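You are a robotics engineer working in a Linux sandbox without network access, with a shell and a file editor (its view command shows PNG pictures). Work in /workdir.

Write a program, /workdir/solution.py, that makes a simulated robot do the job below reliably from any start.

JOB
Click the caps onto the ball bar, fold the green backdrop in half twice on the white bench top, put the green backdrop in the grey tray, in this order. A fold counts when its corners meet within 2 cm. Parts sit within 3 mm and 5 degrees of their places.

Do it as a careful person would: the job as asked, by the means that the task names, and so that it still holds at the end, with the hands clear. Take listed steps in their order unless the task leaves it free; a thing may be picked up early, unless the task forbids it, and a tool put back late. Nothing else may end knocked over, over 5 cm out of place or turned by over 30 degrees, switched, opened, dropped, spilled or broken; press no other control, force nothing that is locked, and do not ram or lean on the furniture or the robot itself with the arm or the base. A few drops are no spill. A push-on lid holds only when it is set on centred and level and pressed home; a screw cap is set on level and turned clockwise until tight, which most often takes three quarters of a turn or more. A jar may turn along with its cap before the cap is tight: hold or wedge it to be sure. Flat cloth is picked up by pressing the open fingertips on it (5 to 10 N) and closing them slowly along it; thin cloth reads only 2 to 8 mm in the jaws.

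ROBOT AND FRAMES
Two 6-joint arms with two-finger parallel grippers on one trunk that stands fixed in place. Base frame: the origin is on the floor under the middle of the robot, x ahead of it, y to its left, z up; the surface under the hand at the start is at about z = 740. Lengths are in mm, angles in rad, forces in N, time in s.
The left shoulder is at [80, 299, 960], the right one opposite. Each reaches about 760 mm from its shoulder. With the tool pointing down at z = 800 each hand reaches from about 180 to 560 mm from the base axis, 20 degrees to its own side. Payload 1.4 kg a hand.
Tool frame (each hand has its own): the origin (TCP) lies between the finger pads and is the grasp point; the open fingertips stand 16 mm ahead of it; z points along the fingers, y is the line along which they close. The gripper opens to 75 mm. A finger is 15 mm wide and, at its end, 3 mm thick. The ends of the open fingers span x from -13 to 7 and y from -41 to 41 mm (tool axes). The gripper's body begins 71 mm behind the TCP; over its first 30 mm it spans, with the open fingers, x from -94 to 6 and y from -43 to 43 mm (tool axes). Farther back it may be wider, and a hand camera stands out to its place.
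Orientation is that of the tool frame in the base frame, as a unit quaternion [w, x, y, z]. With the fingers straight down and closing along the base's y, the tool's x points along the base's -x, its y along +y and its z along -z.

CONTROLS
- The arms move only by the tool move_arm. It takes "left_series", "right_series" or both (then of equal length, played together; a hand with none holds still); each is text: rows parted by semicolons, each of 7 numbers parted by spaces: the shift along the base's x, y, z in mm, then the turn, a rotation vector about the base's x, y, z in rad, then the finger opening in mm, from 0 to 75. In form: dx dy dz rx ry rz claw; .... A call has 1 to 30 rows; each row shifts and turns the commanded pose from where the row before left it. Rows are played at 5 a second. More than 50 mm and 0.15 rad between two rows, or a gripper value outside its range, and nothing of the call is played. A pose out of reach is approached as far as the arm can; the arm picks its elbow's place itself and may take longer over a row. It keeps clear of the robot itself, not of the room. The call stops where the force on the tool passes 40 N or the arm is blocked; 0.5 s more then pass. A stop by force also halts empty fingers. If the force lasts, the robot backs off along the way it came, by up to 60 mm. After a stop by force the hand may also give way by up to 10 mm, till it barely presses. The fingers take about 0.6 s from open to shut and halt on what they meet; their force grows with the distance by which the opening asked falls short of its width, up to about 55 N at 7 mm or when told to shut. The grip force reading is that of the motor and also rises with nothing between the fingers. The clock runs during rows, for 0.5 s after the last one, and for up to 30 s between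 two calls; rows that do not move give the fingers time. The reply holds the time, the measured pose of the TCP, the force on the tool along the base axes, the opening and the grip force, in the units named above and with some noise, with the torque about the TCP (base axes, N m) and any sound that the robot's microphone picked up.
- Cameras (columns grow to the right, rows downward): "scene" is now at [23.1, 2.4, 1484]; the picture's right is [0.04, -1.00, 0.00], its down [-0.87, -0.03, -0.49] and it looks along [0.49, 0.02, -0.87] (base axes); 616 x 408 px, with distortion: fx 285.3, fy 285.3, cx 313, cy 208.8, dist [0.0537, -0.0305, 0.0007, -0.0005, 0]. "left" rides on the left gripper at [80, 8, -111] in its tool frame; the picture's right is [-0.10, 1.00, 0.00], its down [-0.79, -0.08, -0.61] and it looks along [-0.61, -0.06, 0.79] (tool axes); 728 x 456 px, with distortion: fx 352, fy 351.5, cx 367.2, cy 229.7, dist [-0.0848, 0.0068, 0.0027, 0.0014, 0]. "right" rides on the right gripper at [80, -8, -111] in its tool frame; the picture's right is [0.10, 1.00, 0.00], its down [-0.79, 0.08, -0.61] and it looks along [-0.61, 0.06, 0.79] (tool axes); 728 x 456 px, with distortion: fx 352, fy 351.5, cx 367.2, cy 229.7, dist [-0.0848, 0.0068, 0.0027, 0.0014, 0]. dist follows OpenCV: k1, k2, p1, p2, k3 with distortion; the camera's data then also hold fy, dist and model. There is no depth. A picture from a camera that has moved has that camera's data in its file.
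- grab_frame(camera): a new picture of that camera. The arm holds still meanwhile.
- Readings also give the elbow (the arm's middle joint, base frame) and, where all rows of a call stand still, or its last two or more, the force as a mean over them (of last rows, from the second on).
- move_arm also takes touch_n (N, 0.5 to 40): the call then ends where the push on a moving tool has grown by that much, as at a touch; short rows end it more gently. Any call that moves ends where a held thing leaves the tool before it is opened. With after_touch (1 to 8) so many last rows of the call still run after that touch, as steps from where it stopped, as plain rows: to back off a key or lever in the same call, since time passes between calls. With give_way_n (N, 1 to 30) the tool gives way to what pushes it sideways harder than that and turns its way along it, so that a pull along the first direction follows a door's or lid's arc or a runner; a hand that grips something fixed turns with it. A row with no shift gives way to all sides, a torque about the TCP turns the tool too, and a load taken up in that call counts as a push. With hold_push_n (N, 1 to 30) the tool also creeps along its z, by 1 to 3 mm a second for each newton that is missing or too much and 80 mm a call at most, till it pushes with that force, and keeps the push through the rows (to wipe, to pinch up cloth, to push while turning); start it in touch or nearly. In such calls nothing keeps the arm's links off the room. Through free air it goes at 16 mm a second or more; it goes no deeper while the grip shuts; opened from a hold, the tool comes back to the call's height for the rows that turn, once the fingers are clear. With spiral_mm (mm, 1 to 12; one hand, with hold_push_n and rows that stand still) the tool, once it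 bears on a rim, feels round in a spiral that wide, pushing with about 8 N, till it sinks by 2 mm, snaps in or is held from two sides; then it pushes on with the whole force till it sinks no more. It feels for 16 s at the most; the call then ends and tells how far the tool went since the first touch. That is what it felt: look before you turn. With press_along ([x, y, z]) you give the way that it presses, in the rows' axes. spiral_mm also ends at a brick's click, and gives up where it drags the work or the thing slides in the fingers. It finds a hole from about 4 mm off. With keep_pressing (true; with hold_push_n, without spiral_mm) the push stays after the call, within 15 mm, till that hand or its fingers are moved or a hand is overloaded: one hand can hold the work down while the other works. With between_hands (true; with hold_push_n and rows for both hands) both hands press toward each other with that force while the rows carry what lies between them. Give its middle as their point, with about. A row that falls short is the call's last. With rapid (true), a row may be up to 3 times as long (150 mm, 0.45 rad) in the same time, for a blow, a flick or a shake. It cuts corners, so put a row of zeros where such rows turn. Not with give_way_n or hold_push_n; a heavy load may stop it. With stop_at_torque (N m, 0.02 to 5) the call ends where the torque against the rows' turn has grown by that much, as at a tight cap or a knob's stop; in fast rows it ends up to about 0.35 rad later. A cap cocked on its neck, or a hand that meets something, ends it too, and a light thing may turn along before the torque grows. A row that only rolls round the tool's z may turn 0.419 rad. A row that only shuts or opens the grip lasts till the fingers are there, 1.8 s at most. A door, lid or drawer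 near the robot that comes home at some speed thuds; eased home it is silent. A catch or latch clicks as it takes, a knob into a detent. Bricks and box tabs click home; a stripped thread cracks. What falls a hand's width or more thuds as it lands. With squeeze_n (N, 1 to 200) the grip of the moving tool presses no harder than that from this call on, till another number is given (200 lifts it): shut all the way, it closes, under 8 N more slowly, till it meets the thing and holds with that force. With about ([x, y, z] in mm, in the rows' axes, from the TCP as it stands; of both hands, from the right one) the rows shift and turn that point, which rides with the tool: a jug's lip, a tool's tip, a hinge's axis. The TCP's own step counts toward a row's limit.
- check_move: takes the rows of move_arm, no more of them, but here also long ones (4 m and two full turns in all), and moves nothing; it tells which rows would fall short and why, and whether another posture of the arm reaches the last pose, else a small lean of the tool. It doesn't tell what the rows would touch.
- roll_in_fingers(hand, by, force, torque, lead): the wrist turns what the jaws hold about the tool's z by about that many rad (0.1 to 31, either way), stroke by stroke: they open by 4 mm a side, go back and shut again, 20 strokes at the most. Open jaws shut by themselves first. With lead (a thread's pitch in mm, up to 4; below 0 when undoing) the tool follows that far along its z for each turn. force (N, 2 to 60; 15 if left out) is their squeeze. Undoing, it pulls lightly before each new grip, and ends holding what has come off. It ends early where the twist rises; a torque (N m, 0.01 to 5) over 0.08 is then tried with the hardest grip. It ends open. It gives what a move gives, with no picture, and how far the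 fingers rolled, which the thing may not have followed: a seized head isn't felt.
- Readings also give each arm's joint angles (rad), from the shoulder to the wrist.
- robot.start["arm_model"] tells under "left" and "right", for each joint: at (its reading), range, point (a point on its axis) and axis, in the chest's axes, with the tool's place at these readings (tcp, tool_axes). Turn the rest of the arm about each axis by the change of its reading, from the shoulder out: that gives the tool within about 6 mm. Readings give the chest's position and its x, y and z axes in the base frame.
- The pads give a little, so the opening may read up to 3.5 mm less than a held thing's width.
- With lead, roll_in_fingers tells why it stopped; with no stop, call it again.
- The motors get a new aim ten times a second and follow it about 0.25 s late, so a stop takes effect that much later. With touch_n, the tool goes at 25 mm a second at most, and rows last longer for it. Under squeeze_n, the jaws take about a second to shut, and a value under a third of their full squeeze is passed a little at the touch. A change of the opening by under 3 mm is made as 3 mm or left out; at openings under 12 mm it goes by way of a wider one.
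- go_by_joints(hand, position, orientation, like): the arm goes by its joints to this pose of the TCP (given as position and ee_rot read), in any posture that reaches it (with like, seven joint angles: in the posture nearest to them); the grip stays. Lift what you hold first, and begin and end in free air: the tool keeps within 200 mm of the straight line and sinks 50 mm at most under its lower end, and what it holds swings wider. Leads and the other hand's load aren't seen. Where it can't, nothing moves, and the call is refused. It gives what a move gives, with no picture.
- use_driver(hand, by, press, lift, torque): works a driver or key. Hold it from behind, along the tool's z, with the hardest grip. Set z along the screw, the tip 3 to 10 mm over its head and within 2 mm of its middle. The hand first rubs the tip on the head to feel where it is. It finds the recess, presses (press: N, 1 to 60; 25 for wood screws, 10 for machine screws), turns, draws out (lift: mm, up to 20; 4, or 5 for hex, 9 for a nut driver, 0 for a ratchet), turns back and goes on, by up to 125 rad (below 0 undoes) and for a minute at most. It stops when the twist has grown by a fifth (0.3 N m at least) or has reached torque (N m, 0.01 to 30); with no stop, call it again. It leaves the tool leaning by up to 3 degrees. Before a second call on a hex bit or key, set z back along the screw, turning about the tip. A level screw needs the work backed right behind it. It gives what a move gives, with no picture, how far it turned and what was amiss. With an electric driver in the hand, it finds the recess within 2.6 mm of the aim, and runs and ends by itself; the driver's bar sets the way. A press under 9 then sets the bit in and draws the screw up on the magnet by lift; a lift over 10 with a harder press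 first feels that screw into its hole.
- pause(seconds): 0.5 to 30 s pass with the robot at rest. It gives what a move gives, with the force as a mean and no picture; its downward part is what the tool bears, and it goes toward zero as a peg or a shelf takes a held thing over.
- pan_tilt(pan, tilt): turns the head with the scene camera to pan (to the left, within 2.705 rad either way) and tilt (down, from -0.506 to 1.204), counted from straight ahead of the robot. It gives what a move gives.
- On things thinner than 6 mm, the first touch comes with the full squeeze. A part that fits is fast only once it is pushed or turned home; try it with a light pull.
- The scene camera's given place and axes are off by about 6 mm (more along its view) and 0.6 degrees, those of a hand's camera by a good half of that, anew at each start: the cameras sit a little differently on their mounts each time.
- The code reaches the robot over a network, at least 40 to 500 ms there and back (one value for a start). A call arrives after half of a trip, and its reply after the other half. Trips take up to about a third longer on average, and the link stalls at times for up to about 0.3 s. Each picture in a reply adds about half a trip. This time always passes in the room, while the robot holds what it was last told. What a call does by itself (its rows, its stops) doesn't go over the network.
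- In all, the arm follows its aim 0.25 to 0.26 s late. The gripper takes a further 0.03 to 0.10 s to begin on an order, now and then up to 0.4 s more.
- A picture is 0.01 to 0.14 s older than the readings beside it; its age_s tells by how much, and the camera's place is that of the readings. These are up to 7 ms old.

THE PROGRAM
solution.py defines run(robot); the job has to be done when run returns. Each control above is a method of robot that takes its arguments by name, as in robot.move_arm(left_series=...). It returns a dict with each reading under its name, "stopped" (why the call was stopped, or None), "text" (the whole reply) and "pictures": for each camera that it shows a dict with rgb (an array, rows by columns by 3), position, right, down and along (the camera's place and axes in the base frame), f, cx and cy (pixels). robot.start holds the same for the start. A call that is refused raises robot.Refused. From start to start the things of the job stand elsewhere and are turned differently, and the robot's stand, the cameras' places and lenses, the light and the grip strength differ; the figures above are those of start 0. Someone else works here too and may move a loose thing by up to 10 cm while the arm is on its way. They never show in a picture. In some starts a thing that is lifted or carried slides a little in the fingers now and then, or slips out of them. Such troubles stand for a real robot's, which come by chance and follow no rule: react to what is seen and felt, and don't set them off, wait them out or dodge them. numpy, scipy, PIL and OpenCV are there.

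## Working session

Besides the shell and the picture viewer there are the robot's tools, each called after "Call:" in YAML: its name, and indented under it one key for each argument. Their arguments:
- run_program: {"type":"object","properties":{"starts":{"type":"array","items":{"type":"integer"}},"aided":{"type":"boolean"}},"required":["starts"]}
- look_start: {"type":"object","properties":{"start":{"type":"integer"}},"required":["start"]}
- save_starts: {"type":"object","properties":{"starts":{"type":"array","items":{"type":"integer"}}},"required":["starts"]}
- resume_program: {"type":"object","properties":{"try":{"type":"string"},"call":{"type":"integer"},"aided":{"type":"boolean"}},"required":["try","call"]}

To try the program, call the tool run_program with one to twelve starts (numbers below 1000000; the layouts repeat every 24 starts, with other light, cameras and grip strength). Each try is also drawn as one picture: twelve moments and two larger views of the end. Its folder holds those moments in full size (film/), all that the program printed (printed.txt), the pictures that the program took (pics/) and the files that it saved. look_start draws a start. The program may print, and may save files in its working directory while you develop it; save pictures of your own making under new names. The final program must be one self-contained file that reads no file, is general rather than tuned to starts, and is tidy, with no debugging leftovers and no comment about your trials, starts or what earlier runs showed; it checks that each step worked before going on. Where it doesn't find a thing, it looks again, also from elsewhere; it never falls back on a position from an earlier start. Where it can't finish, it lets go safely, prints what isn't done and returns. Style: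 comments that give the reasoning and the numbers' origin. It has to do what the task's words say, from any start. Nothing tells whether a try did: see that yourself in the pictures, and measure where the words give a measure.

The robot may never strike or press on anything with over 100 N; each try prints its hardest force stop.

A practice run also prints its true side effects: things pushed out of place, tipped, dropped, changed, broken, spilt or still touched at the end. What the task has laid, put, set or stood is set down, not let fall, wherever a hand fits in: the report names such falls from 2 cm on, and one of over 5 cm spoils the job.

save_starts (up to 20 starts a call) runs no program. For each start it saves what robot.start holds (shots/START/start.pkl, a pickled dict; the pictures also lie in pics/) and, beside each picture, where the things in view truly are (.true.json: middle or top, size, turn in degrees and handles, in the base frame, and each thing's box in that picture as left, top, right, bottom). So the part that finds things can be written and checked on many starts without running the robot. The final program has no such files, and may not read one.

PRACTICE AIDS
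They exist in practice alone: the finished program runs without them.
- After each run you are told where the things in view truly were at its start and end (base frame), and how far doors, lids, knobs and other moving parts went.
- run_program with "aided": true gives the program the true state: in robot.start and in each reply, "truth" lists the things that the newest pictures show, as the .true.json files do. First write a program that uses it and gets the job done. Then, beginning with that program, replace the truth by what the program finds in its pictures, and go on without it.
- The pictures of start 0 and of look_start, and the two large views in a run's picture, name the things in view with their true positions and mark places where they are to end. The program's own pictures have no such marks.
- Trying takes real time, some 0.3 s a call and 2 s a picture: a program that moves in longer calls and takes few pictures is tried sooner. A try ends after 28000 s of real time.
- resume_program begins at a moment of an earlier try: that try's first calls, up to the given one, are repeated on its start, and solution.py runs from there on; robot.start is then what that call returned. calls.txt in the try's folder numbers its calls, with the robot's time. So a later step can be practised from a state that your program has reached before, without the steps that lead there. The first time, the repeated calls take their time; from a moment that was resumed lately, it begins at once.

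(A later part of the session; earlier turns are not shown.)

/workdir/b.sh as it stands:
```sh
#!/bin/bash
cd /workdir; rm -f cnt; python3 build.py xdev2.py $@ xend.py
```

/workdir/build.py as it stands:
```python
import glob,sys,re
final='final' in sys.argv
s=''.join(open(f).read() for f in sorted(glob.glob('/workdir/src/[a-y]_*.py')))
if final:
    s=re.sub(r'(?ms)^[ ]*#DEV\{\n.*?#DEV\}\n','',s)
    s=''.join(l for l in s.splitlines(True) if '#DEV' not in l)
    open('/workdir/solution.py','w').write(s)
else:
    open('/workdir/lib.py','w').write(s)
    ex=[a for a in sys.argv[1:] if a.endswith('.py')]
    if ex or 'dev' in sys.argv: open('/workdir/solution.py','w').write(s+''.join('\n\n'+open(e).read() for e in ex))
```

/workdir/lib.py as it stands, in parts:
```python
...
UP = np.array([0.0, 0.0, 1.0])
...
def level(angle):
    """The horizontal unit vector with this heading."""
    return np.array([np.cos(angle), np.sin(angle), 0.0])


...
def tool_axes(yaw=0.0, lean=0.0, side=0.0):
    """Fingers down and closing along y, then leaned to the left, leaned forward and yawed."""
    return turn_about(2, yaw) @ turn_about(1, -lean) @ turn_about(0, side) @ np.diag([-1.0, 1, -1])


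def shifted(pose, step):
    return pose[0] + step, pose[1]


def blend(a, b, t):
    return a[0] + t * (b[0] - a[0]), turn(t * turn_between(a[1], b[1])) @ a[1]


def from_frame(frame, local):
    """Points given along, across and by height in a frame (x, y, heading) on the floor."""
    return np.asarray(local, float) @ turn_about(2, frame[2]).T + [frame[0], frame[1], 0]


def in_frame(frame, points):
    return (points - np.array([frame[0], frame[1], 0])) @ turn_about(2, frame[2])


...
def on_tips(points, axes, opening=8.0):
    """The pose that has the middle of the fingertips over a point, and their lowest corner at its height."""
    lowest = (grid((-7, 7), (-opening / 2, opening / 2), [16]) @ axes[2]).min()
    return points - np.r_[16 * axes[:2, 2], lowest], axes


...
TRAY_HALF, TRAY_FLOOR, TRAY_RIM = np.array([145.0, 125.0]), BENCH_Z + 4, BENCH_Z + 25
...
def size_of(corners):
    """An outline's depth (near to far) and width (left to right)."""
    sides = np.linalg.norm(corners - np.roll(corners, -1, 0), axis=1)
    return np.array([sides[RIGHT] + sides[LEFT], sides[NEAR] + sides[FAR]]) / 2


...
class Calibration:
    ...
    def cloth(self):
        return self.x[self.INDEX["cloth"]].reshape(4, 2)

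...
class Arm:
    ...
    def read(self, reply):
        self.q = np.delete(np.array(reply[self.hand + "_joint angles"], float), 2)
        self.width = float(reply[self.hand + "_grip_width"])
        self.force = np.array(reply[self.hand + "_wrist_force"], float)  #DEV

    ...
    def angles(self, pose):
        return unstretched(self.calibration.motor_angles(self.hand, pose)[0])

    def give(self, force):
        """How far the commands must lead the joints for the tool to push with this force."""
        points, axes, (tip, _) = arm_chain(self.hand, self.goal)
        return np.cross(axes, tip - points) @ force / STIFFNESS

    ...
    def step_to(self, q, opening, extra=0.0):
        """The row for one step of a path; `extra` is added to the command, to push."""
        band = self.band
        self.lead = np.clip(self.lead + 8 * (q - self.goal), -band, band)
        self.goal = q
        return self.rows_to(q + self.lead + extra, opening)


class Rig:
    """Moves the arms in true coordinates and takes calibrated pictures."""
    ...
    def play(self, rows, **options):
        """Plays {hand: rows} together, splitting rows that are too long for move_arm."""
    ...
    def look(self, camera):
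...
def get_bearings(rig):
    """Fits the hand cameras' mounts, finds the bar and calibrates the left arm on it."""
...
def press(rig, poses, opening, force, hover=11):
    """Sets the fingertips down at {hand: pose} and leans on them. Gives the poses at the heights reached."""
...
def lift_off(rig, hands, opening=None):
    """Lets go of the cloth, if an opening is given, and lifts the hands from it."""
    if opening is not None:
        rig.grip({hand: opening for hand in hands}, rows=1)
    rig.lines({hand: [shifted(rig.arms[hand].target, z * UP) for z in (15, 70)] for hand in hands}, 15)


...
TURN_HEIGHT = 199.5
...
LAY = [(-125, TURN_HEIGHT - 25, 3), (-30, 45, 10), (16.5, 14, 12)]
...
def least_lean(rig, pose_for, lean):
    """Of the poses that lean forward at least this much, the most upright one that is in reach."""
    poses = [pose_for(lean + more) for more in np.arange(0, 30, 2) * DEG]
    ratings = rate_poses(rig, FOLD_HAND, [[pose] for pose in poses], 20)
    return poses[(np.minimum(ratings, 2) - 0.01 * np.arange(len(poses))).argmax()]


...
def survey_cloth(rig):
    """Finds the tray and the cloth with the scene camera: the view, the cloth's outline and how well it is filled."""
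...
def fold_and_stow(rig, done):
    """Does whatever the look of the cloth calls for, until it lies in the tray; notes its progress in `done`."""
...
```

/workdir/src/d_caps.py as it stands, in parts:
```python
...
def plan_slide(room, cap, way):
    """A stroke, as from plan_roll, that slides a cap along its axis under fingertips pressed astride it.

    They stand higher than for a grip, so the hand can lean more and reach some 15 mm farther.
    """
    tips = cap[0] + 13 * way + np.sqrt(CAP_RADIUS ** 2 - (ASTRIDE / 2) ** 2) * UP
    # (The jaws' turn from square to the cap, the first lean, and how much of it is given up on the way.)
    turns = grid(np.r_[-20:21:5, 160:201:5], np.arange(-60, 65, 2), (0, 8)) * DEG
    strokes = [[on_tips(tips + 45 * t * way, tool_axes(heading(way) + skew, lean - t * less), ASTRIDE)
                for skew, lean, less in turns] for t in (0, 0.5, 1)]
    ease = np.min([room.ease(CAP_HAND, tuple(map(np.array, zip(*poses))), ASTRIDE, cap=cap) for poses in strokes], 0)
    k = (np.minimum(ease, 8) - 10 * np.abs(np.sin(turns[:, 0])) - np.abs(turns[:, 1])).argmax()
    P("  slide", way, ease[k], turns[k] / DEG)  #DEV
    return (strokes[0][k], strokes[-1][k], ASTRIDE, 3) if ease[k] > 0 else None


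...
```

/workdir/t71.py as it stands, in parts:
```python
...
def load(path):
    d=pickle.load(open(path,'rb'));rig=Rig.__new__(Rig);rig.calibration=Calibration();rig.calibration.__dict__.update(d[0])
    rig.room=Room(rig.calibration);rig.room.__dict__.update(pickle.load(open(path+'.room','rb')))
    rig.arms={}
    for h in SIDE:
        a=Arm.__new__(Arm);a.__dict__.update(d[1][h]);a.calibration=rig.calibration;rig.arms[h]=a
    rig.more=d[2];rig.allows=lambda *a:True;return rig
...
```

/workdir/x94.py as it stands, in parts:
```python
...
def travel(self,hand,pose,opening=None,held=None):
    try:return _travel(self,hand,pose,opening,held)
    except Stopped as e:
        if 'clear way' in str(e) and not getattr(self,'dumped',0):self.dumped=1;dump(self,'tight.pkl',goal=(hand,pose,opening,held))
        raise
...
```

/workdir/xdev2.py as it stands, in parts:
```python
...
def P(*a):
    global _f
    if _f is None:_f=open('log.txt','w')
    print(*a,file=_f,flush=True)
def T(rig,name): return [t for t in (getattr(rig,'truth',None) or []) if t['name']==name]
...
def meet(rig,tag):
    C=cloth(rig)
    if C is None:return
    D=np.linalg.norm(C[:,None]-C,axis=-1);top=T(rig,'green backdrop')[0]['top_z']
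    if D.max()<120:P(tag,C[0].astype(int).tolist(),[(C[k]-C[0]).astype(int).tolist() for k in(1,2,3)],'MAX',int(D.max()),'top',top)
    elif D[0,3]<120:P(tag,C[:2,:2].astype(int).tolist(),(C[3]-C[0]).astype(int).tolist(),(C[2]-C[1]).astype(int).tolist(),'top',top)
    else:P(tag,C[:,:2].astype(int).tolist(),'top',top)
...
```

```bash
cd /workdir && sed -n 1,190p src/e_cloth.py; cat xdev2.py xend.py; grep -n "TRAY_" src/a_base.py src/b_vision.py | head
```

```text
# --------------------------------------------------------------------------------------
# Handling cloth. It is limp, slides easily on the bench but not on itself, and keeps a
# crease wherever it has been pinched; so no pinch is made at a corner that has to lie flat.
# --------------------------------------------------------------------------------------

DEPTH, WIDTH = 308.0, 388.0  # of the open cloth, pulled flat
ONE_LAYER, TWO_LAYERS = 0.8, 2.4  # the jaws read 1.4 to 2 mm on one pinched layer, 3 or more on two
EASY = 10.0  # an ease that is as good as any more
FOLD_HAND = "right"  # makes the second fold, and is the only one that reaches the tray


def rate_poses(rig, hand, options, opening):
    """For each option, a list of poses, the ease of the hardest of them. A stretched arm
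    cannot press evenly, so the last 15 mm of its reach do not count."""
    poses = tuple(np.array([pose[i] for option in options for pose in option]) for i in (0, 1))
    ease = rig.room.ease(hand, shifted(poses, 6 * UP), opening)
    spare = rig.calibration.motor_angles(hand, poses)[1]
    return np.minimum(np.minimum(ease, spare - 15), EASY).reshape(len(options), -1).min(1)


def easiest(rig, hand, options, opening):
    """The first of the options that is about as easy as any."""
    return options[(rate_poses(rig, hand, options, opening) - 0.1 * np.arange(len(options))).argmax()]


def room_round(room, corners):
    """How far an outline on the bench stays from other things."""
    border = np.linspace(corners, np.roll(corners, -1, 0), 12).reshape(-1, 3)
    return room.distance(raised(border, BENCH_Z + 10)).min()


def press(rig, poses, opening, force, hover=11):
    """Sets the fingertips down at {hand: pose} and leans on them. Gives the poses at the heights reached."""
    rig.lines({hand: [shifted(pose, (hover + z) * UP) for z in (7, 3, 0)] for hand, pose in poses.items()}, 15, opening)
    for hand, pose in poses.items():
        rig.settle(hand, shifted(pose, hover * UP), tries=3)
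    rows = {}
    for hand, pose in poses.items():
        arm = rig.arms[hand]
        rows[hand] = [arm.step_to(arm.angles(shifted(pose, share * hover * UP)), opening) for share in (0.65, 0.3, 0)]
        rows[hand] += [arm.step_to(arm.goal, opening, arm.give(-share * force * UP)) for share in (0.5, 1, 1)]
    rig.play(rows)
    for h, p in poses.items(): P("  press", h, rig.arms[h].pose[0] - p[0], turn_between(p[1], rig.arms[h].pose[1]) / DEG, rig.arms[h].force[2])  #DEV
    return {hand: shifted(pose, (rig.arms[hand].pose[0][2] - pose[0][2]) * UP) for hand, pose in poses.items()}


def lift_off(rig, hands, opening=None):
    """Lets go of the cloth, if an opening is given, and lifts the hands from it."""
    if opening is not None:
        rig.grip({hand: opening for hand in hands}, rows=1)
    rig.lines({hand: [shifted(rig.arms[hand].target, z * UP) for z in (15, 70)] for hand in hands}, 15)


def drag(rig, ways):
    """Slides cloth under shut, pressed-down fingertips, from the first to the second of {hand: poses}.
    They are sent 10 mm farther, as the soft joints fall short by that much."""
    pressed = press(rig, {hand: way[0] for hand, way in ways.items()}, 0, 6, hover=14)
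    length = max(np.linalg.norm(end[0] - start[0]) for start, end in ways.values())
    rows = {hand: [] for hand in ways}
    for gone in [*np.arange(5, length + 10, 5), length + 10, length + 10]:
        for hand, (start, end) in ways.items():
            arm = rig.arms[hand]
            pose = shifted(blend(start, end, gone / length), pressed[hand][0] - start[0])
            rows[hand].append(arm.step_to(arm.angles(pose), 0, arm.give(-6 * UP)))
    rig.play(rows)
    lift_off(rig, ways)


def shut_slowly(rig, hands, opening):
    """Shuts pressed-down fingers 8 mm at a time, so that the cloth between them rises in a ridge."""
    commands = {hand: inverse(hand, *rig.arms[hand].told)[0] for hand in hands}
    for width in [*np.arange(opening - 8, 14, -8), 0]:
        try:
            rig.grip({hand: width for hand in hands}, rows=1)
        except Stopped:  # the ridge giving way feels to the robot as if a held thing had left it
            rig.play({hand: [rig.arms[hand].rows_to(commands[hand], width)] for hand in hands})


class Hook:
    """A grasp at an edge: one fingertip pins the cloth `bite` mm in, and the other comes along the
    bench from `gap` mm off the edge and pushes the cloth up between them."""

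    def __init__(self, edge, inward, lean, bite, gap, thickness, most_tilt):
        self.pin, self.inward, self.lean = edge + bite * inward, inward, lean
        self.bite, self.opening, self.thickness, self.most_tilt = bite, bite + gap, thickness, most_tilt

    def pose(self, width=None):
        """The hand tilts as it shuts, so that one fingertip stays on the cloth and the other on the bench."""
        width = max(self.opening if width is None else width, 4)
        tilt = min(np.arctan(self.thickness / (width + 3)), self.most_tilt)
        yaw = (heading(self.inward) - np.pi / 4) % np.pi - np.pi / 4
        axes = turn(tilt * np.cross(self.inward, UP)) @ tool_axes(yaw, self.lean)
        return on_tips(self.pin - width / 2 * np.cos(tilt) * self.inward - UP, axes, width)

    def set_down(self, rig, force, within):
        """Presses the fingertips down, and again while the hand's camera shows the bite to be
        off by more than `within` mm. False if it does not show the edge between the fingers."""
        arm, aim = rig.arms[FOLD_HAND], self.pose()
        along = np.outer(np.arange(-30, 31, 2), np.cross(self.inward, UP))
        for tries_left in range(4, -1, -1):
            self.sink = press(rig, {FOLD_HAND: aim}, self.opening, force)[FOLD_HAND][0] - aim[0]
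            edge = self.pin - self.bite * self.inward + self.sink + 2 * UP + along
            found, good = find_border(rig.look(FOLD_HAND), edge, self.inward, 25)
            if good.sum() < 8:
                return False
            self.pin = self.pin + np.median((found - edge[good, :2]) @ self.inward[:2]) * self.inward
            self.miss = (arm.pose[0] - self.pose()[0]) @ self.inward
            P("  bite", self.bite + self.miss, good.sum())  #DEV
            if abs(self.miss) < within + 0.1 * (4 - tries_left) or not tries_left:
                return True
            rig.line(FOLD_HAND, shifted(aim, 14 * UP))
            aim = shifted(aim, -0.7 * self.miss * self.inward)

    def shut(self, rig, force):
        """Shuts the fingers while the hand follows them, a row ahead as it lags. Gives the pose reached."""
        arm = rig.arms[FOLD_HAND]
        widths = [*np.arange(self.opening - 4, 11, -4), 0, 0]
        for _ in range(3):
            push = arm.give(self.inward - force * UP)
            try:
                rig.play({FOLD_HAND: [arm.step_to(arm.angles(shifted(self.pose(width - 4), self.sink)), width, push)
                                      for width in widths]})
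                break
            except Stopped:
                widths = [0, 0]
        return shifted(self.pose(0), self.sink)


def holds_cloth(rig, hands, least=ONE_LAYER):
    return all(rig.arms[hand].width > least for hand in hands)


def carry(rig, ways, step):
    """Takes the held cloth along {hand: poses}; raises Stopped if it has left a hand."""
    rig.lines(ways, step)
    if not holds_cloth(rig, ways):
        raise Stopped("the cloth has slipped out")


# --------------------------------------------------------------------------------------
# The first fold. Both hands pinch the middles of the two sides and lift; the halves then
# hang together with their corners met, and are laid down trailing away from the robot.
# --------------------------------------------------------------------------------------

PINCH_OPENING, PINCH_INSET = 40.0, 14.0
# Fingers tilted inward reach farther, but press with one corner only, and the cloth can then buckle
# beside them. So the cloth is rather drawn to where upright fingers reach it.
PINCH_TILTS = np.array([0, 6, 12]) * DEG
# The fingertips' way, as (distance beyond the fold's final line, height, forward lean): up till
# the cloth hangs free beyond its final end, then down a ramp that draws the end into its place.
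DRAPE = [(169, 154, 22), (202, 174, 26), (198, 155, 26), (115, 128, 22), (40, 36, 25), (15, 8, 35)]
LAST_LEANS = np.array([35, 27, 19])  # the more lean, the flatter the fold is left; near its base an arm has less


def side_pinch(hand, corners, tilt):
    yaw = frame_of(corners)[2]
    middle = corners[[0, 3] if hand == "left" else [1, 2], :2].mean(0)
    spot = from_frame([*middle, yaw], [0, -SIDE[hand] * PINCH_INSET, CLOTH_Z])
    return on_tips(spot, tool_axes(yaw - SIDE[hand] * np.pi / 2, tilt), PINCH_OPENING)


def drape_poses(hand, fold, span, tilt, last_lean, way=DRAPE):
    """`fold` is the frame at the middle of the fold's final line."""
    s = SIDE[hand]
    return [on_tips(from_frame(fold, [x, s * span / 2, CLOTH_Z + z]),
                    tool_axes(fold[2] - s * np.pi / 2, tilt, s * (lean if z > 50 else min(lean, last_lean)) * DEG), 0)
            for x, z, lean in way]


def draw_spots(corners):
    """Where each hand presses to draw the open cloth nearer."""
    frame = frame_of(corners)
    return {hand: from_frame(frame, [22 - size_of(corners)[0] / 2, 140 * s, CLOTH_Z]) for hand, s in SIDE.items()}


def plan_pinch(rig, corners):
    """Where the open cloth should lie to be pinched (None if it can stay), and each hand's tilt."""
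    room, frame = rig.room, frame_of(corners)
    moves = [(pull, pull * slant, share)
             for pull in np.arange(25, 151, 12.5) for slant in (-0.3, 0, 0.3) for share in (0, 0.5, 1)]
    local = in_frame(frame, corners)
    places = [from_frame(frame + [-pull, aside, -share * np.clip(frame[2], -pull / 300, pull / 300)], local)
              for pull, aside, share in moves]
    least = min(room_round(room, corners), 15)
    places = [corners] + [place for place in places if room_round(room, place) >= least
                          and room.inside_bench(np.array(list(draw_spots(place).values()))).min() > 20]
    options = {hand: [[side_pinch(hand, place, tilt)] for place in places for tilt in PINCH_TILTS] for hand in SIDE}
    ratings = {hand: rate_poses(rig, hand, options[hand], PINCH_OPENING).reshape(len(places), -1) - 40 * PINCH_TILTS
#DEV helpers appended to experiments
import pickle,sys,time
np.set_printoptions(precision=1,suppress=True,linewidth=190)
_f=None
def P(*a):
    global _f
    if _f is None:_f=open('log.txt','w')
    print(*a,file=_f,flush=True)
def T(rig,name): return [t for t in (getattr(rig,'truth',None) or []) if t['name']==name]
def dump(rig,name='state.pkl',**more):
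    pickle.dump((rig.calibration.__dict__,{h:{k:v for k,v in a.__dict__.items() if k!='calibration'} for h,a in rig.arms.items()},more),open(name,'wb'));pickle.dump({k:v for k,v in rig.room.__dict__.items() if k!='calibration'},open(name+'.room','wb'))
def restore(robot,path):
    rig=Rig(robot);d=pickle.load(open(path,'rb'));rig.calibration.__dict__.update(d[0])
    for h in SIDE:rig.arms[h].__dict__.update(d[1][h])
    rig.room.__dict__.update(pickle.load(open(path+'.room','rb')))
    rig.note(robot.start);rig.more=d[2];return rig
def cloth(rig):
    c=T(rig,'green backdrop');return np.array(c[0]['own_corners']) if c else None
def st(rig,tag,hands=SIDE):
    P(tag,'t',rig.reply['time'],*[f"{h[0]} e{(rig.arms[h].pose[0]-rig.arms[h].target[0]).round()} w{rig.arms[h].width}" for h in hands])
def off(rig,corners):
    C=cloth(rig)
    if C is None:return ''
    d=corners[:,None,:2]-C[:,:2];k=np.linalg.norm(d,axis=2).argmin(1);return [d[i,k[i]].round().astype(int).tolist() if np.linalg.norm(d[i,k[i]])<40 else '' for i in range(4)]
def meet(rig,tag):
    C=cloth(rig)
    if C is None:return
    D=np.linalg.norm(C[:,None]-C,axis=-1);top=T(rig,'green backdrop')[0]['top_z']
    if D.max()<120:P(tag,C[0].astype(int).tolist(),[(C[k]-C[0]).astype(int).tolist() for k in(1,2,3)],'MAX',int(D.max()),'top',top)
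    elif D[0,3]<120:P(tag,C[:2,:2].astype(int).tolist(),(C[3]-C[0]).astype(int).tolist(),(C[2]-C[1]).astype(int).tolist(),'top',top)
    else:P(tag,C[:,:2].astype(int).tolist(),'top',top)
def seecloth(rig,view):
    k=rig.calibration.see_cloth(view);rig.seen=getattr(rig,'seen',[])+[(view.camera[0],k,round(float(getattr(view,'cloth_fit',(0,0))[1])))];return k
def capst(rig,tag):pass
_note=Rig.note
KNOWN=('stops so far','time','left_','right_','chest','head pan','truth')
def note(self,reply):
    _note(self,reply);self.truth=reply.get('truth') or getattr(self,'truth',None)
    extra=[l[:160] for l in reply['text'].splitlines() if not l.startswith(KNOWN) and 'joints allow' not in l]
    if extra and extra!=['taken']:P('  REPLY',reply['time'],extra,*([(h,a.force,a.q.round(2).tolist(),a.pose[0]) for h,a in self.arms.items()] if reply['stopped'] else []))
    return reply
Rig.note=note
_look=Rig.look
def look(self,camera):
    v=_look(self,camera);self.truth=v.truth or getattr(self,'truth',None);self.views=[];return v
Rig.look=look
def variant(L):
    import os
    n=int(open('/workdir/cnt').read()) if os.path.exists('/workdir/cnt') else 0
    open('/workdir/cnt','w').write(str(n+1));P('VARIANT',n,L[n%len(L)]);return L[n%len(L)]
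def watch(rig,h,target,yaw,lean,side,dist,off=20):
    axes=tool_axes(yaw*DEG,lean*DEG,side*DEG);m=rig.calibration.mount[h][0];ray=np.array([-np.sin(off*DEG),-0.05*SIDE[h],np.cos(off*DEG)])
    rig.travel(h,(np.asarray(target,float)-axes@(m+dist*ray),axes),75)
def restore2(robot,path):
    rig=Rig(robot);d=pickle.load(open(path,'rb'));rig.calibration.__dict__.update(d[0])
    rig.room.__dict__.update(pickle.load(open(path+'.room','rb')))
    rig.note(robot.start)
    for h,a in rig.arms.items():a.adrift=True;a.opening=min(75,round(a.width));rig.anchor(h)
    return rig
def pinch_log(rig,corners,tips):
    vs=[rig.look(h) for h in SIDE];C=cloth(rig)
    if C is None:return
    u=level(frame_of(corners)[2]);o=[]
    for (a,b),t,v in zip(((0,3),(1,2)),tips,vs):
        f,seen=fit_outline(v,corners+np.outer([1,1,-1,-1],14*u),14)
        o.append((round(((C[a]+C[b])/2-t)@u,1),round(((C[a]+C[b])/2-(corners[a]+corners[b])/2)@u,1),round(((f[a]+f[b])/2-t)@u,1),sorted(seen)))
    P('  asym',o)
def by_start(L):
    import os
    S=int(os.getcwd().split('start')[-1]);kw={}
    for starts,k in L:
        if S in starts:kw.update(k)
    globals().update(kw);P('VARIANT',kw)
_run=run
def run(robot):
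    import traceback
    try:_run(robot)
    except Exception as e:P('EXC',repr(e)[:200],[f'{f.name}:{f.line[:70]}' for f in traceback.extract_tb(e.__traceback__)[1:3]])
src/b_vision.py:357:TRAY_HALF, TRAY_FLOOR, TRAY_RIM = np.array([145.0, 125.0]), BENCH_Z + 4, BENCH_Z + 25
src/b_vision.py:488:    boxes = [grid((-a, a), (-b, b), (BENCH_Z, TRAY_RIM)) for a, b in TRAY_HALF - 7 * np.eye(2)]
src/b_vision.py:499:        x, y = (ring * (TRAY_HALF + margin)).T
src/b_vision.py:500:        points = np.stack([poses[:, :1] + c * x - s * y, poses[:, 1:2] + s * x + c * y, 0 * c * x + TRAY_RIM - 10], -1)
```

```bash
cd /workdir && ls runs/218_start231 runs/218_start231/film | head -40; cat runs/218_start231/printed.txt | head; python3 sum.py 209 2>/dev/null | cut -c1-260; python3 sum.py 210 2>/dev/null | cut -c1-260;  python3 sum.py 211 2>/dev/null | cut -c1-260
```

```text
runs/218_start231:
calls.txt
film
film.png
pics
printed.txt
solution.py

runs/218_start231/film:
00_0s.png
01_43s.png
02_79s.png
03_143s.png
04_214s.png
05_304s.png
06_406s.png
07_500s.png
08_600s.png
09_712s.png
10_760s.png
11_826s.png
144: [-25, -50, -40, 15, 25, 25, 25 | F1x10[-25,13,2][2,16,2] L0 b40.0x1 w2.9 | 0,17,2 2,12,0 -25,14,1=28/22 | b54.6 w3.6 | -2,3,3 1,-2,1 -26,-4,2=27/29
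146: [(180, 45, 0), (140, 60, 16),  | F1x2[0,-3,2][1,2,1] L4 b40.4x2 w4.2 | 2,0,7 2,3,4 0,-2,2=7/16 | b53.6 w8.3 | 5,-3,19 3,0,5 1,-3,5=19/34 | 6,-9,7 2,-1,4 1,-4,2=12/24
149: [-25, -50, -40, 15, 25, 25, 25 | F1x2[1,-2,2][1,1,1] L0 b40.5x1 w5.1 | -5,-7,8 -8,5,7 1,-3,2=13/22 | b53.4 w7.5 | -3,-6,8 -5,3,7 1,-3,2=10/31
150: [-25, -50, -40, 15, 25, 25, 25 | F1x2[0,-3,2][2,2,1] L0 b40.8x1 w4.2 | 13,-4,12 10,3,8 0,-4,2=18/21 | b53.9 w8.7 | 13,0,9 9,6,8 0,-3,3=15/27
152: [(180, 45, 0), (140, 60, 16),  | F1x2[1,-2,2][1,2,1] L0 b40.7x1 w4.3 | 4,-4,9 6,0,5 0,-3,2=10/16 | b54.9 w8.4 | 6,-9,7 5,0,4 0,-3,2=12/32
153:  | F1x2[0,-2,2][0,2,1] L0 b41.2x4 w3.4 | -11,1,8 -11,12,8 0,-4,2=20/33 | b53.9 w7.9 | -11,5,7 -11,12,6 0,-6,2=21/40
159: [(180, 45, 0), (150, 55, 0), ( | F1x2[-1,-1,2][1,3,2] L0 b40.2x5 w4.1 | -2,-9,9 -1,-2,5 -1,-2,2=12/16 | b53.7 w8.6 | -2,-19,9 -2,-8,5 -1,-2,2=21/45 | -1,-19,9 -2,-9,5 -1,-2,3=21/21 | b54.2 w7.0 | -6,-22,8 -5,-12,5 -1,-4,3=24/30
161: [-25, -50, -40, 15, 25, 25, 25 | F1x2[0,-2,2][2,3,1] L4 b41.1x4 w6.6 | -3,0,8 -4,2,4 0,-3,2=8/16 | b54.2 w8.6 | -1,-5,8 -4,3,4 -1,-2,2=9/28
168:  | F1x2[0,-2,2][1,3,1] L0 b40.7x1 w6.3 | 2,1,8 2,6,6 0,-2,2=9/20 | b54.1 w8.8 | 2,-1,8 1,4,5 -1,-3,2=8/28
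173:  | F1x4[1,-3,2][2,1,1] L0 b39.6x1 w4.3 | 3,-8,9 3,-5,5 1,-4,3=12/17 | b55.0 w3.6 | 3,-12,8 2,-3,5 0,-4,3=14/36
174:  | F1x2[-1,-2,2][1,2,1] L0 b39.6x2 w6.2 | 8,1,8 8,3,6 -1,-2,2=11/18 | b54.8 w8.4 | 10,-5,8 8,1,5 0,-3,2=13/27
185:  | F1x2[-2,-2,2][1,2,1] L4 b40.6x4 w3.1 | -1,1,8 3,17,6 -2,-2,2=20/33 | b53.5 w9.9 | 0,-6,7 -2,14,6 -1,-3,2=20/33
144: 
96: 
```

```bash
cd /workdir && sed -i 's/return (strokes\[0\]\[k\], strokes\[-1\]\[k\], ASTRIDE, 3) if ease\[k\] > 0 else None/return (strokes[0][k], strokes[-1][k], ASTRIDE, 3) if ease[k] > -4 else None/' src/d_caps.py && cat > x95.py <<'EOF'
exec(open('/workdir/x94.py').read())
_caps=run
def jog(rig,back,pushes):
    view,corners,fill=survey_cloth(rig);tray=rig.room.tray;arm=rig.arms['right']
    loc=in_frame(tray,corners);tt=T(rig,'grey tray')
    C=cloth(rig);P('  loc',loc[:,:2].round().ravel(),size_of(corners),'true c0',in_frame(tray,C[0])[:2],tt and (tt[0]['centre'],tray[:2]))
    x,y=loc[3,0]-30,loc[3,1]-back;gap=122-loc[3,1]
    pose=lambda d:least_lean(rig,lambda a:on_tips(from_frame(tray,[x,y+d,TRAY_FLOOR+7]),tool_axes(tray[2],a)),0)
    a,b=pose(0),pose(gap+30)
    rig.travel('right',shifted(a,60*UP),0)
    sink=press(rig,{'right':a},0,5,hover=14)['right'][0]-a[0]
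    left=level(tray[2]+np.pi/2);sent=0;p0=arm.pose[0].copy()
    for push in pushes:
        for _ in range(3):
            miss=gap+push-(arm.pose[0]-p0)@left
            if miss<1.5:break
            ds=[*np.arange(sent+3,sent+miss,3),sent+miss,sent+miss];sent+=miss
            rig.play({'right':[arm.step_to(arm.angles(shifted(blend(a,b,d/(gap+30)),sink)),0,arm.give(-5*UP)) for d in ds]})
        rig.look('right');meet(rig,f'  jog{push} at{(arm.pose[0]-p0)@left-gap:.0f} gap{gap:.0f}')
    rig.play({'right':[arm.step_to(arm.angles(shifted(blend(a,b,(sent-5)/(gap+30)),sink)),0,arm.give(-2*UP))]})
    lift_off(rig,['right']);rig.look('right');meet(rig,'  jogged')
def run(robot):
    global TURN_HEIGHT
    S=int(__import__('os').getcwd().split('start')[-1])
    if S in (13,37,61,39):return _caps(robot)
    if S in (14,18,2,5):TURN_HEIGHT=190;LAY[-1]=(11,14,12)
    rig=Rig(robot);get_bearings(rig)
    fold_and_stow(rig,set())
    jog(rig,42 if S%2 else 55,(0,7,14,21))
    survey_cloth(rig);meet(rig,'  end')
EOF
./b.sh x95.py && python3 -c "import solution" && grep -o '"name": "[^"]*"' shots/0/pics/*scene*.true.json | sort | uniq -c
```

```text
      1 "name": "ball bar"
      1 "name": "green backdrop"
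      1 "name": "grey tray"
      4 "name": "sphere cap"
      1 "name": "tray"
      1 "name": "white bench top"
```

```bash
cd /workdir && python3 - <<'EOF'
import json,glob
for t in json.load(open(glob.glob('shots/0/pics/*scene*.true.json')[0])):
    if isinstance(t,dict) and 'tray' in t['name']:print(t)
EOF
sed -n 193,300p src/d_caps.py
```

```text
def ease_to(rig, pose):
    """Moves on slowly and trims the pose. A nearly straight arm is not trimmed: it would answer
    with jumps of a cm or two, which knock a cap away."""
    steady = rig.arms[CAP_HAND].angles(pose)[2] > STRAIGHT_ELBOW + 0.5
    rig.line(CAP_HAND, pose, step=6 if steady else 3)
    if steady:
        rig.settle(CAP_HAND, pose, within=2.5)


def take_cap(rig, cap):
    """Picks a cap up. Gives the grip, or None."""
    room, arm = rig.room, rig.arms[CAP_HAND]
    grip, spin, rating = choose_grip(room, cap)
    if rating < 4.5 and (shove_cap(rig, cap) or rating < 1):
        return None
    pose = holding_pose(grip, cap, spin)
    out = way_out(pose[1])
    rig.travel(CAP_HAND, shifted(pose, 60 * out), CAP_OPENING)
    rig.line(CAP_HAND, shifted(pose, 45 * out), step=8)
    seen = find_again(cap_view(rig), room, cap, 15)
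    P("  above", seen and seen[0] - cap[0], seen and seen[1] @ cap[1])  #DEV
    if seen is None or np.linalg.norm(seen[0] - cap[0]) > 14 or seen[1] @ cap[1] < np.cos(12 * DEG):
        return None
    pose = holding_pose(grip, seen, spin)
    for height in (30, 6):
        ease_to(rig, shifted(pose, height * out))
    rig.line(CAP_HAND, pose, step=3)
    capst(rig, "  at")  #DEV
    rig.grip({CAP_HAND: 0}, rows=1)
    if not holds_cap(rig):
        rig.grip({CAP_HAND: CAP_OPENING}, rows=1)
    else:
        room.caps = [other for other in room.caps if other is not cap]
    rig.line(CAP_HAND, shifted(arm.target, 12 * out), shifted(pose, 60 * out), step=10)
    return grip if holds_cap(rig) else None


def plan_roll(room, cap, way):
    """A stroke of the shut fingers that rolls a cap this way: (first pose, last pose, opening, push), or None."""
    centre, axis = cap
    # The fingertips start behind the cap and as far below its crest as the reach allows.
    behind, along, height = grid(np.arange(6, 35, 4), (-12, 0, 12), np.arange(20, 37, 2)).T
    tips = raised(centre, BENCH_Z) - behind[:, None] * way + along[:, None] * axis + height[:, None] * UP
    turns = grid(heading(centre - arm_root(CAP_HAND)) + np.array([-10, 0, 10]) * DEG, np.arange(30, 71, 4) * DEG,
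                 np.arange(-90, 91, 30) * DEG)
    axes = np.array([tool_axes(yaw, lean) @ turn_about(2, roll) for yaw, lean, roll in turns])
    corners = axes @ np.array([[-7, -3, 16], [-7, 3, 16], [7, -3, 16], [7, 3, 16.0]]).T
    lowest = corners[np.arange(len(axes)), :, corners[:, 2].argmin(1)]
    positions, axes = (tips[:, None] - lowest).reshape(-1, 3), np.tile(axes, (len(tips), 1, 1))
    ease = room.ease(CAP_HAND, (positions, axes), 0)
    for shift in (30 * way, 60 * way):
        some = ease > 0
        ease[some] = np.minimum(ease[some], room.ease(CAP_HAND, (positions[some] + shift, axes[some]), 0, cap=cap))
    cost = np.repeat(0.7 * height + 0.15 * np.abs(along), len(turns))
    k = np.where(ease > 1, np.minimum(ease, 4) - cost, -np.inf).argmax()
    P("  roll", way, ease[k], behind[k // len(turns)], along[k // len(turns)], height[k // len(turns)], turns[k % len(turns)] / DEG)  #DEV
    return ((positions[k], axes[k]), (positions[k] + 60 * way, axes[k]), 0, 0) if ease[k] > 1 else None


def plan_slide(room, cap, way):
    """A stroke, as from plan_roll, that slides a cap along its axis under fingertips pressed astride it.

    They stand higher than for a grip, so the hand can lean more and reach some 15 mm farther.
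    """
    tips = cap[0] + 13 * way + np.sqrt(CAP_RADIUS ** 2 - (ASTRIDE / 2) ** 2) * UP
    # (The jaws' turn from square to the cap, the first lean, and how much of it is given up on the way.)
    turns = grid(np.r_[-20:21:5, 160:201:5], np.arange(-60, 65, 2), (0, 8)) * DEG
    strokes = [[on_tips(tips + 45 * t * way, tool_axes(heading(way) + skew, lean - t * less), ASTRIDE)
                for skew, lean, less in turns] for t in (0, 0.5, 1)]
    ease = np.min([room.ease(CAP_HAND, tuple(map(np.array, zip(*poses))), ASTRIDE, cap=cap) for poses in strokes], 0)
    k = (np.minimum(ease, 8) - 10 * np.abs(np.sin(turns[:, 0])) - np.abs(turns[:, 1])).argmax()
    P("  slide", way, ease[k], turns[k] / DEG)  #DEV
    return (strokes[0][k], strokes[-1][k], ASTRIDE, 3) if ease[k] > -4 else None


def plan_shove(room, cap):
    """The stroke that leaves a cap easiest to take and nearest to the middle of the arm's reach, or None."""
    centre, axis = cap
    lying = abs(axis[2]) < 0.7
    across = unit(np.cross(UP, axis)) if lying else level(heading(centre - arm_root(CAP_HAND)))
    choices = []
    for plan, line in [(plan_roll, across)] + [(plan_slide, level(heading(axis)))] * int(lying):
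        for way in (line, -line):
            later = centre + 45 * way
            before, after = (abs(np.linalg.norm((spot - arm_root(CAP_HAND))[:2]) - 450) for spot in (centre, later))
            room_left = room.inside_bench(centre + 80 * way) > 25 and room.distance(later, cap=cap) > CAP_RADIUS + 4
            if room_left and after < before + 10:
                rating = rate_holding(room, (GRIP_CENTRES, GRIP_AXES), (later, axis), cap=cap).max()
                choices.append((rating - 0.2 * after, plan, way))
    P("  shove", [(round(c[0], 1), c[1].__name__, c[2][:2]) for c in choices])  #DEV
    choices.sort(key=lambda choice: -choice[0])
    return next(filter(None, (plan(room, cap, way) for _, plan, way in choices)), None)


def shove_cap(rig, cap):
    """Moves a cap that is hard to reach. False if there is no way to."""
    stroke = plan_shove(rig.room, cap)
    if stroke is None:
        return False
    arm, (first, last, opening, push) = rig.arms[CAP_HAND], stroke
    rig.travel(CAP_HAND, shifted(first, 45 * UP), opening)
    ease_to(rig, shifted(first, 20 * UP))
    rig.line(CAP_HAND, first, step=3)
    capst(rig, "  hook")  #DEV
    rig.look(CAP_HAND)  #DEV
    steps = [(0, 0.3), (0, 0.6), *((t, 1) for t in np.linspace(0, 1, 21)), (1, 1), (1, 0.5)]  # slowly, or it runs on
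    rig.play({CAP_HAND: [arm.step_to(arm.angles(blend(first, last, t)), opening, arm.give(-share * push * UP))
                         for t, share in steps]})
```

```bash
cd /workdir && sed -i "s/tt and (tt\[0\]\['centre'\],tray\[:2\])/tt and ({k:v for k,v in tt[0].items() if k in('centre','yaw','size')},tray[:2])/" x95.py && ./b.sh x95.py && python3 -c "import solution"
```

```text
(no output)
```

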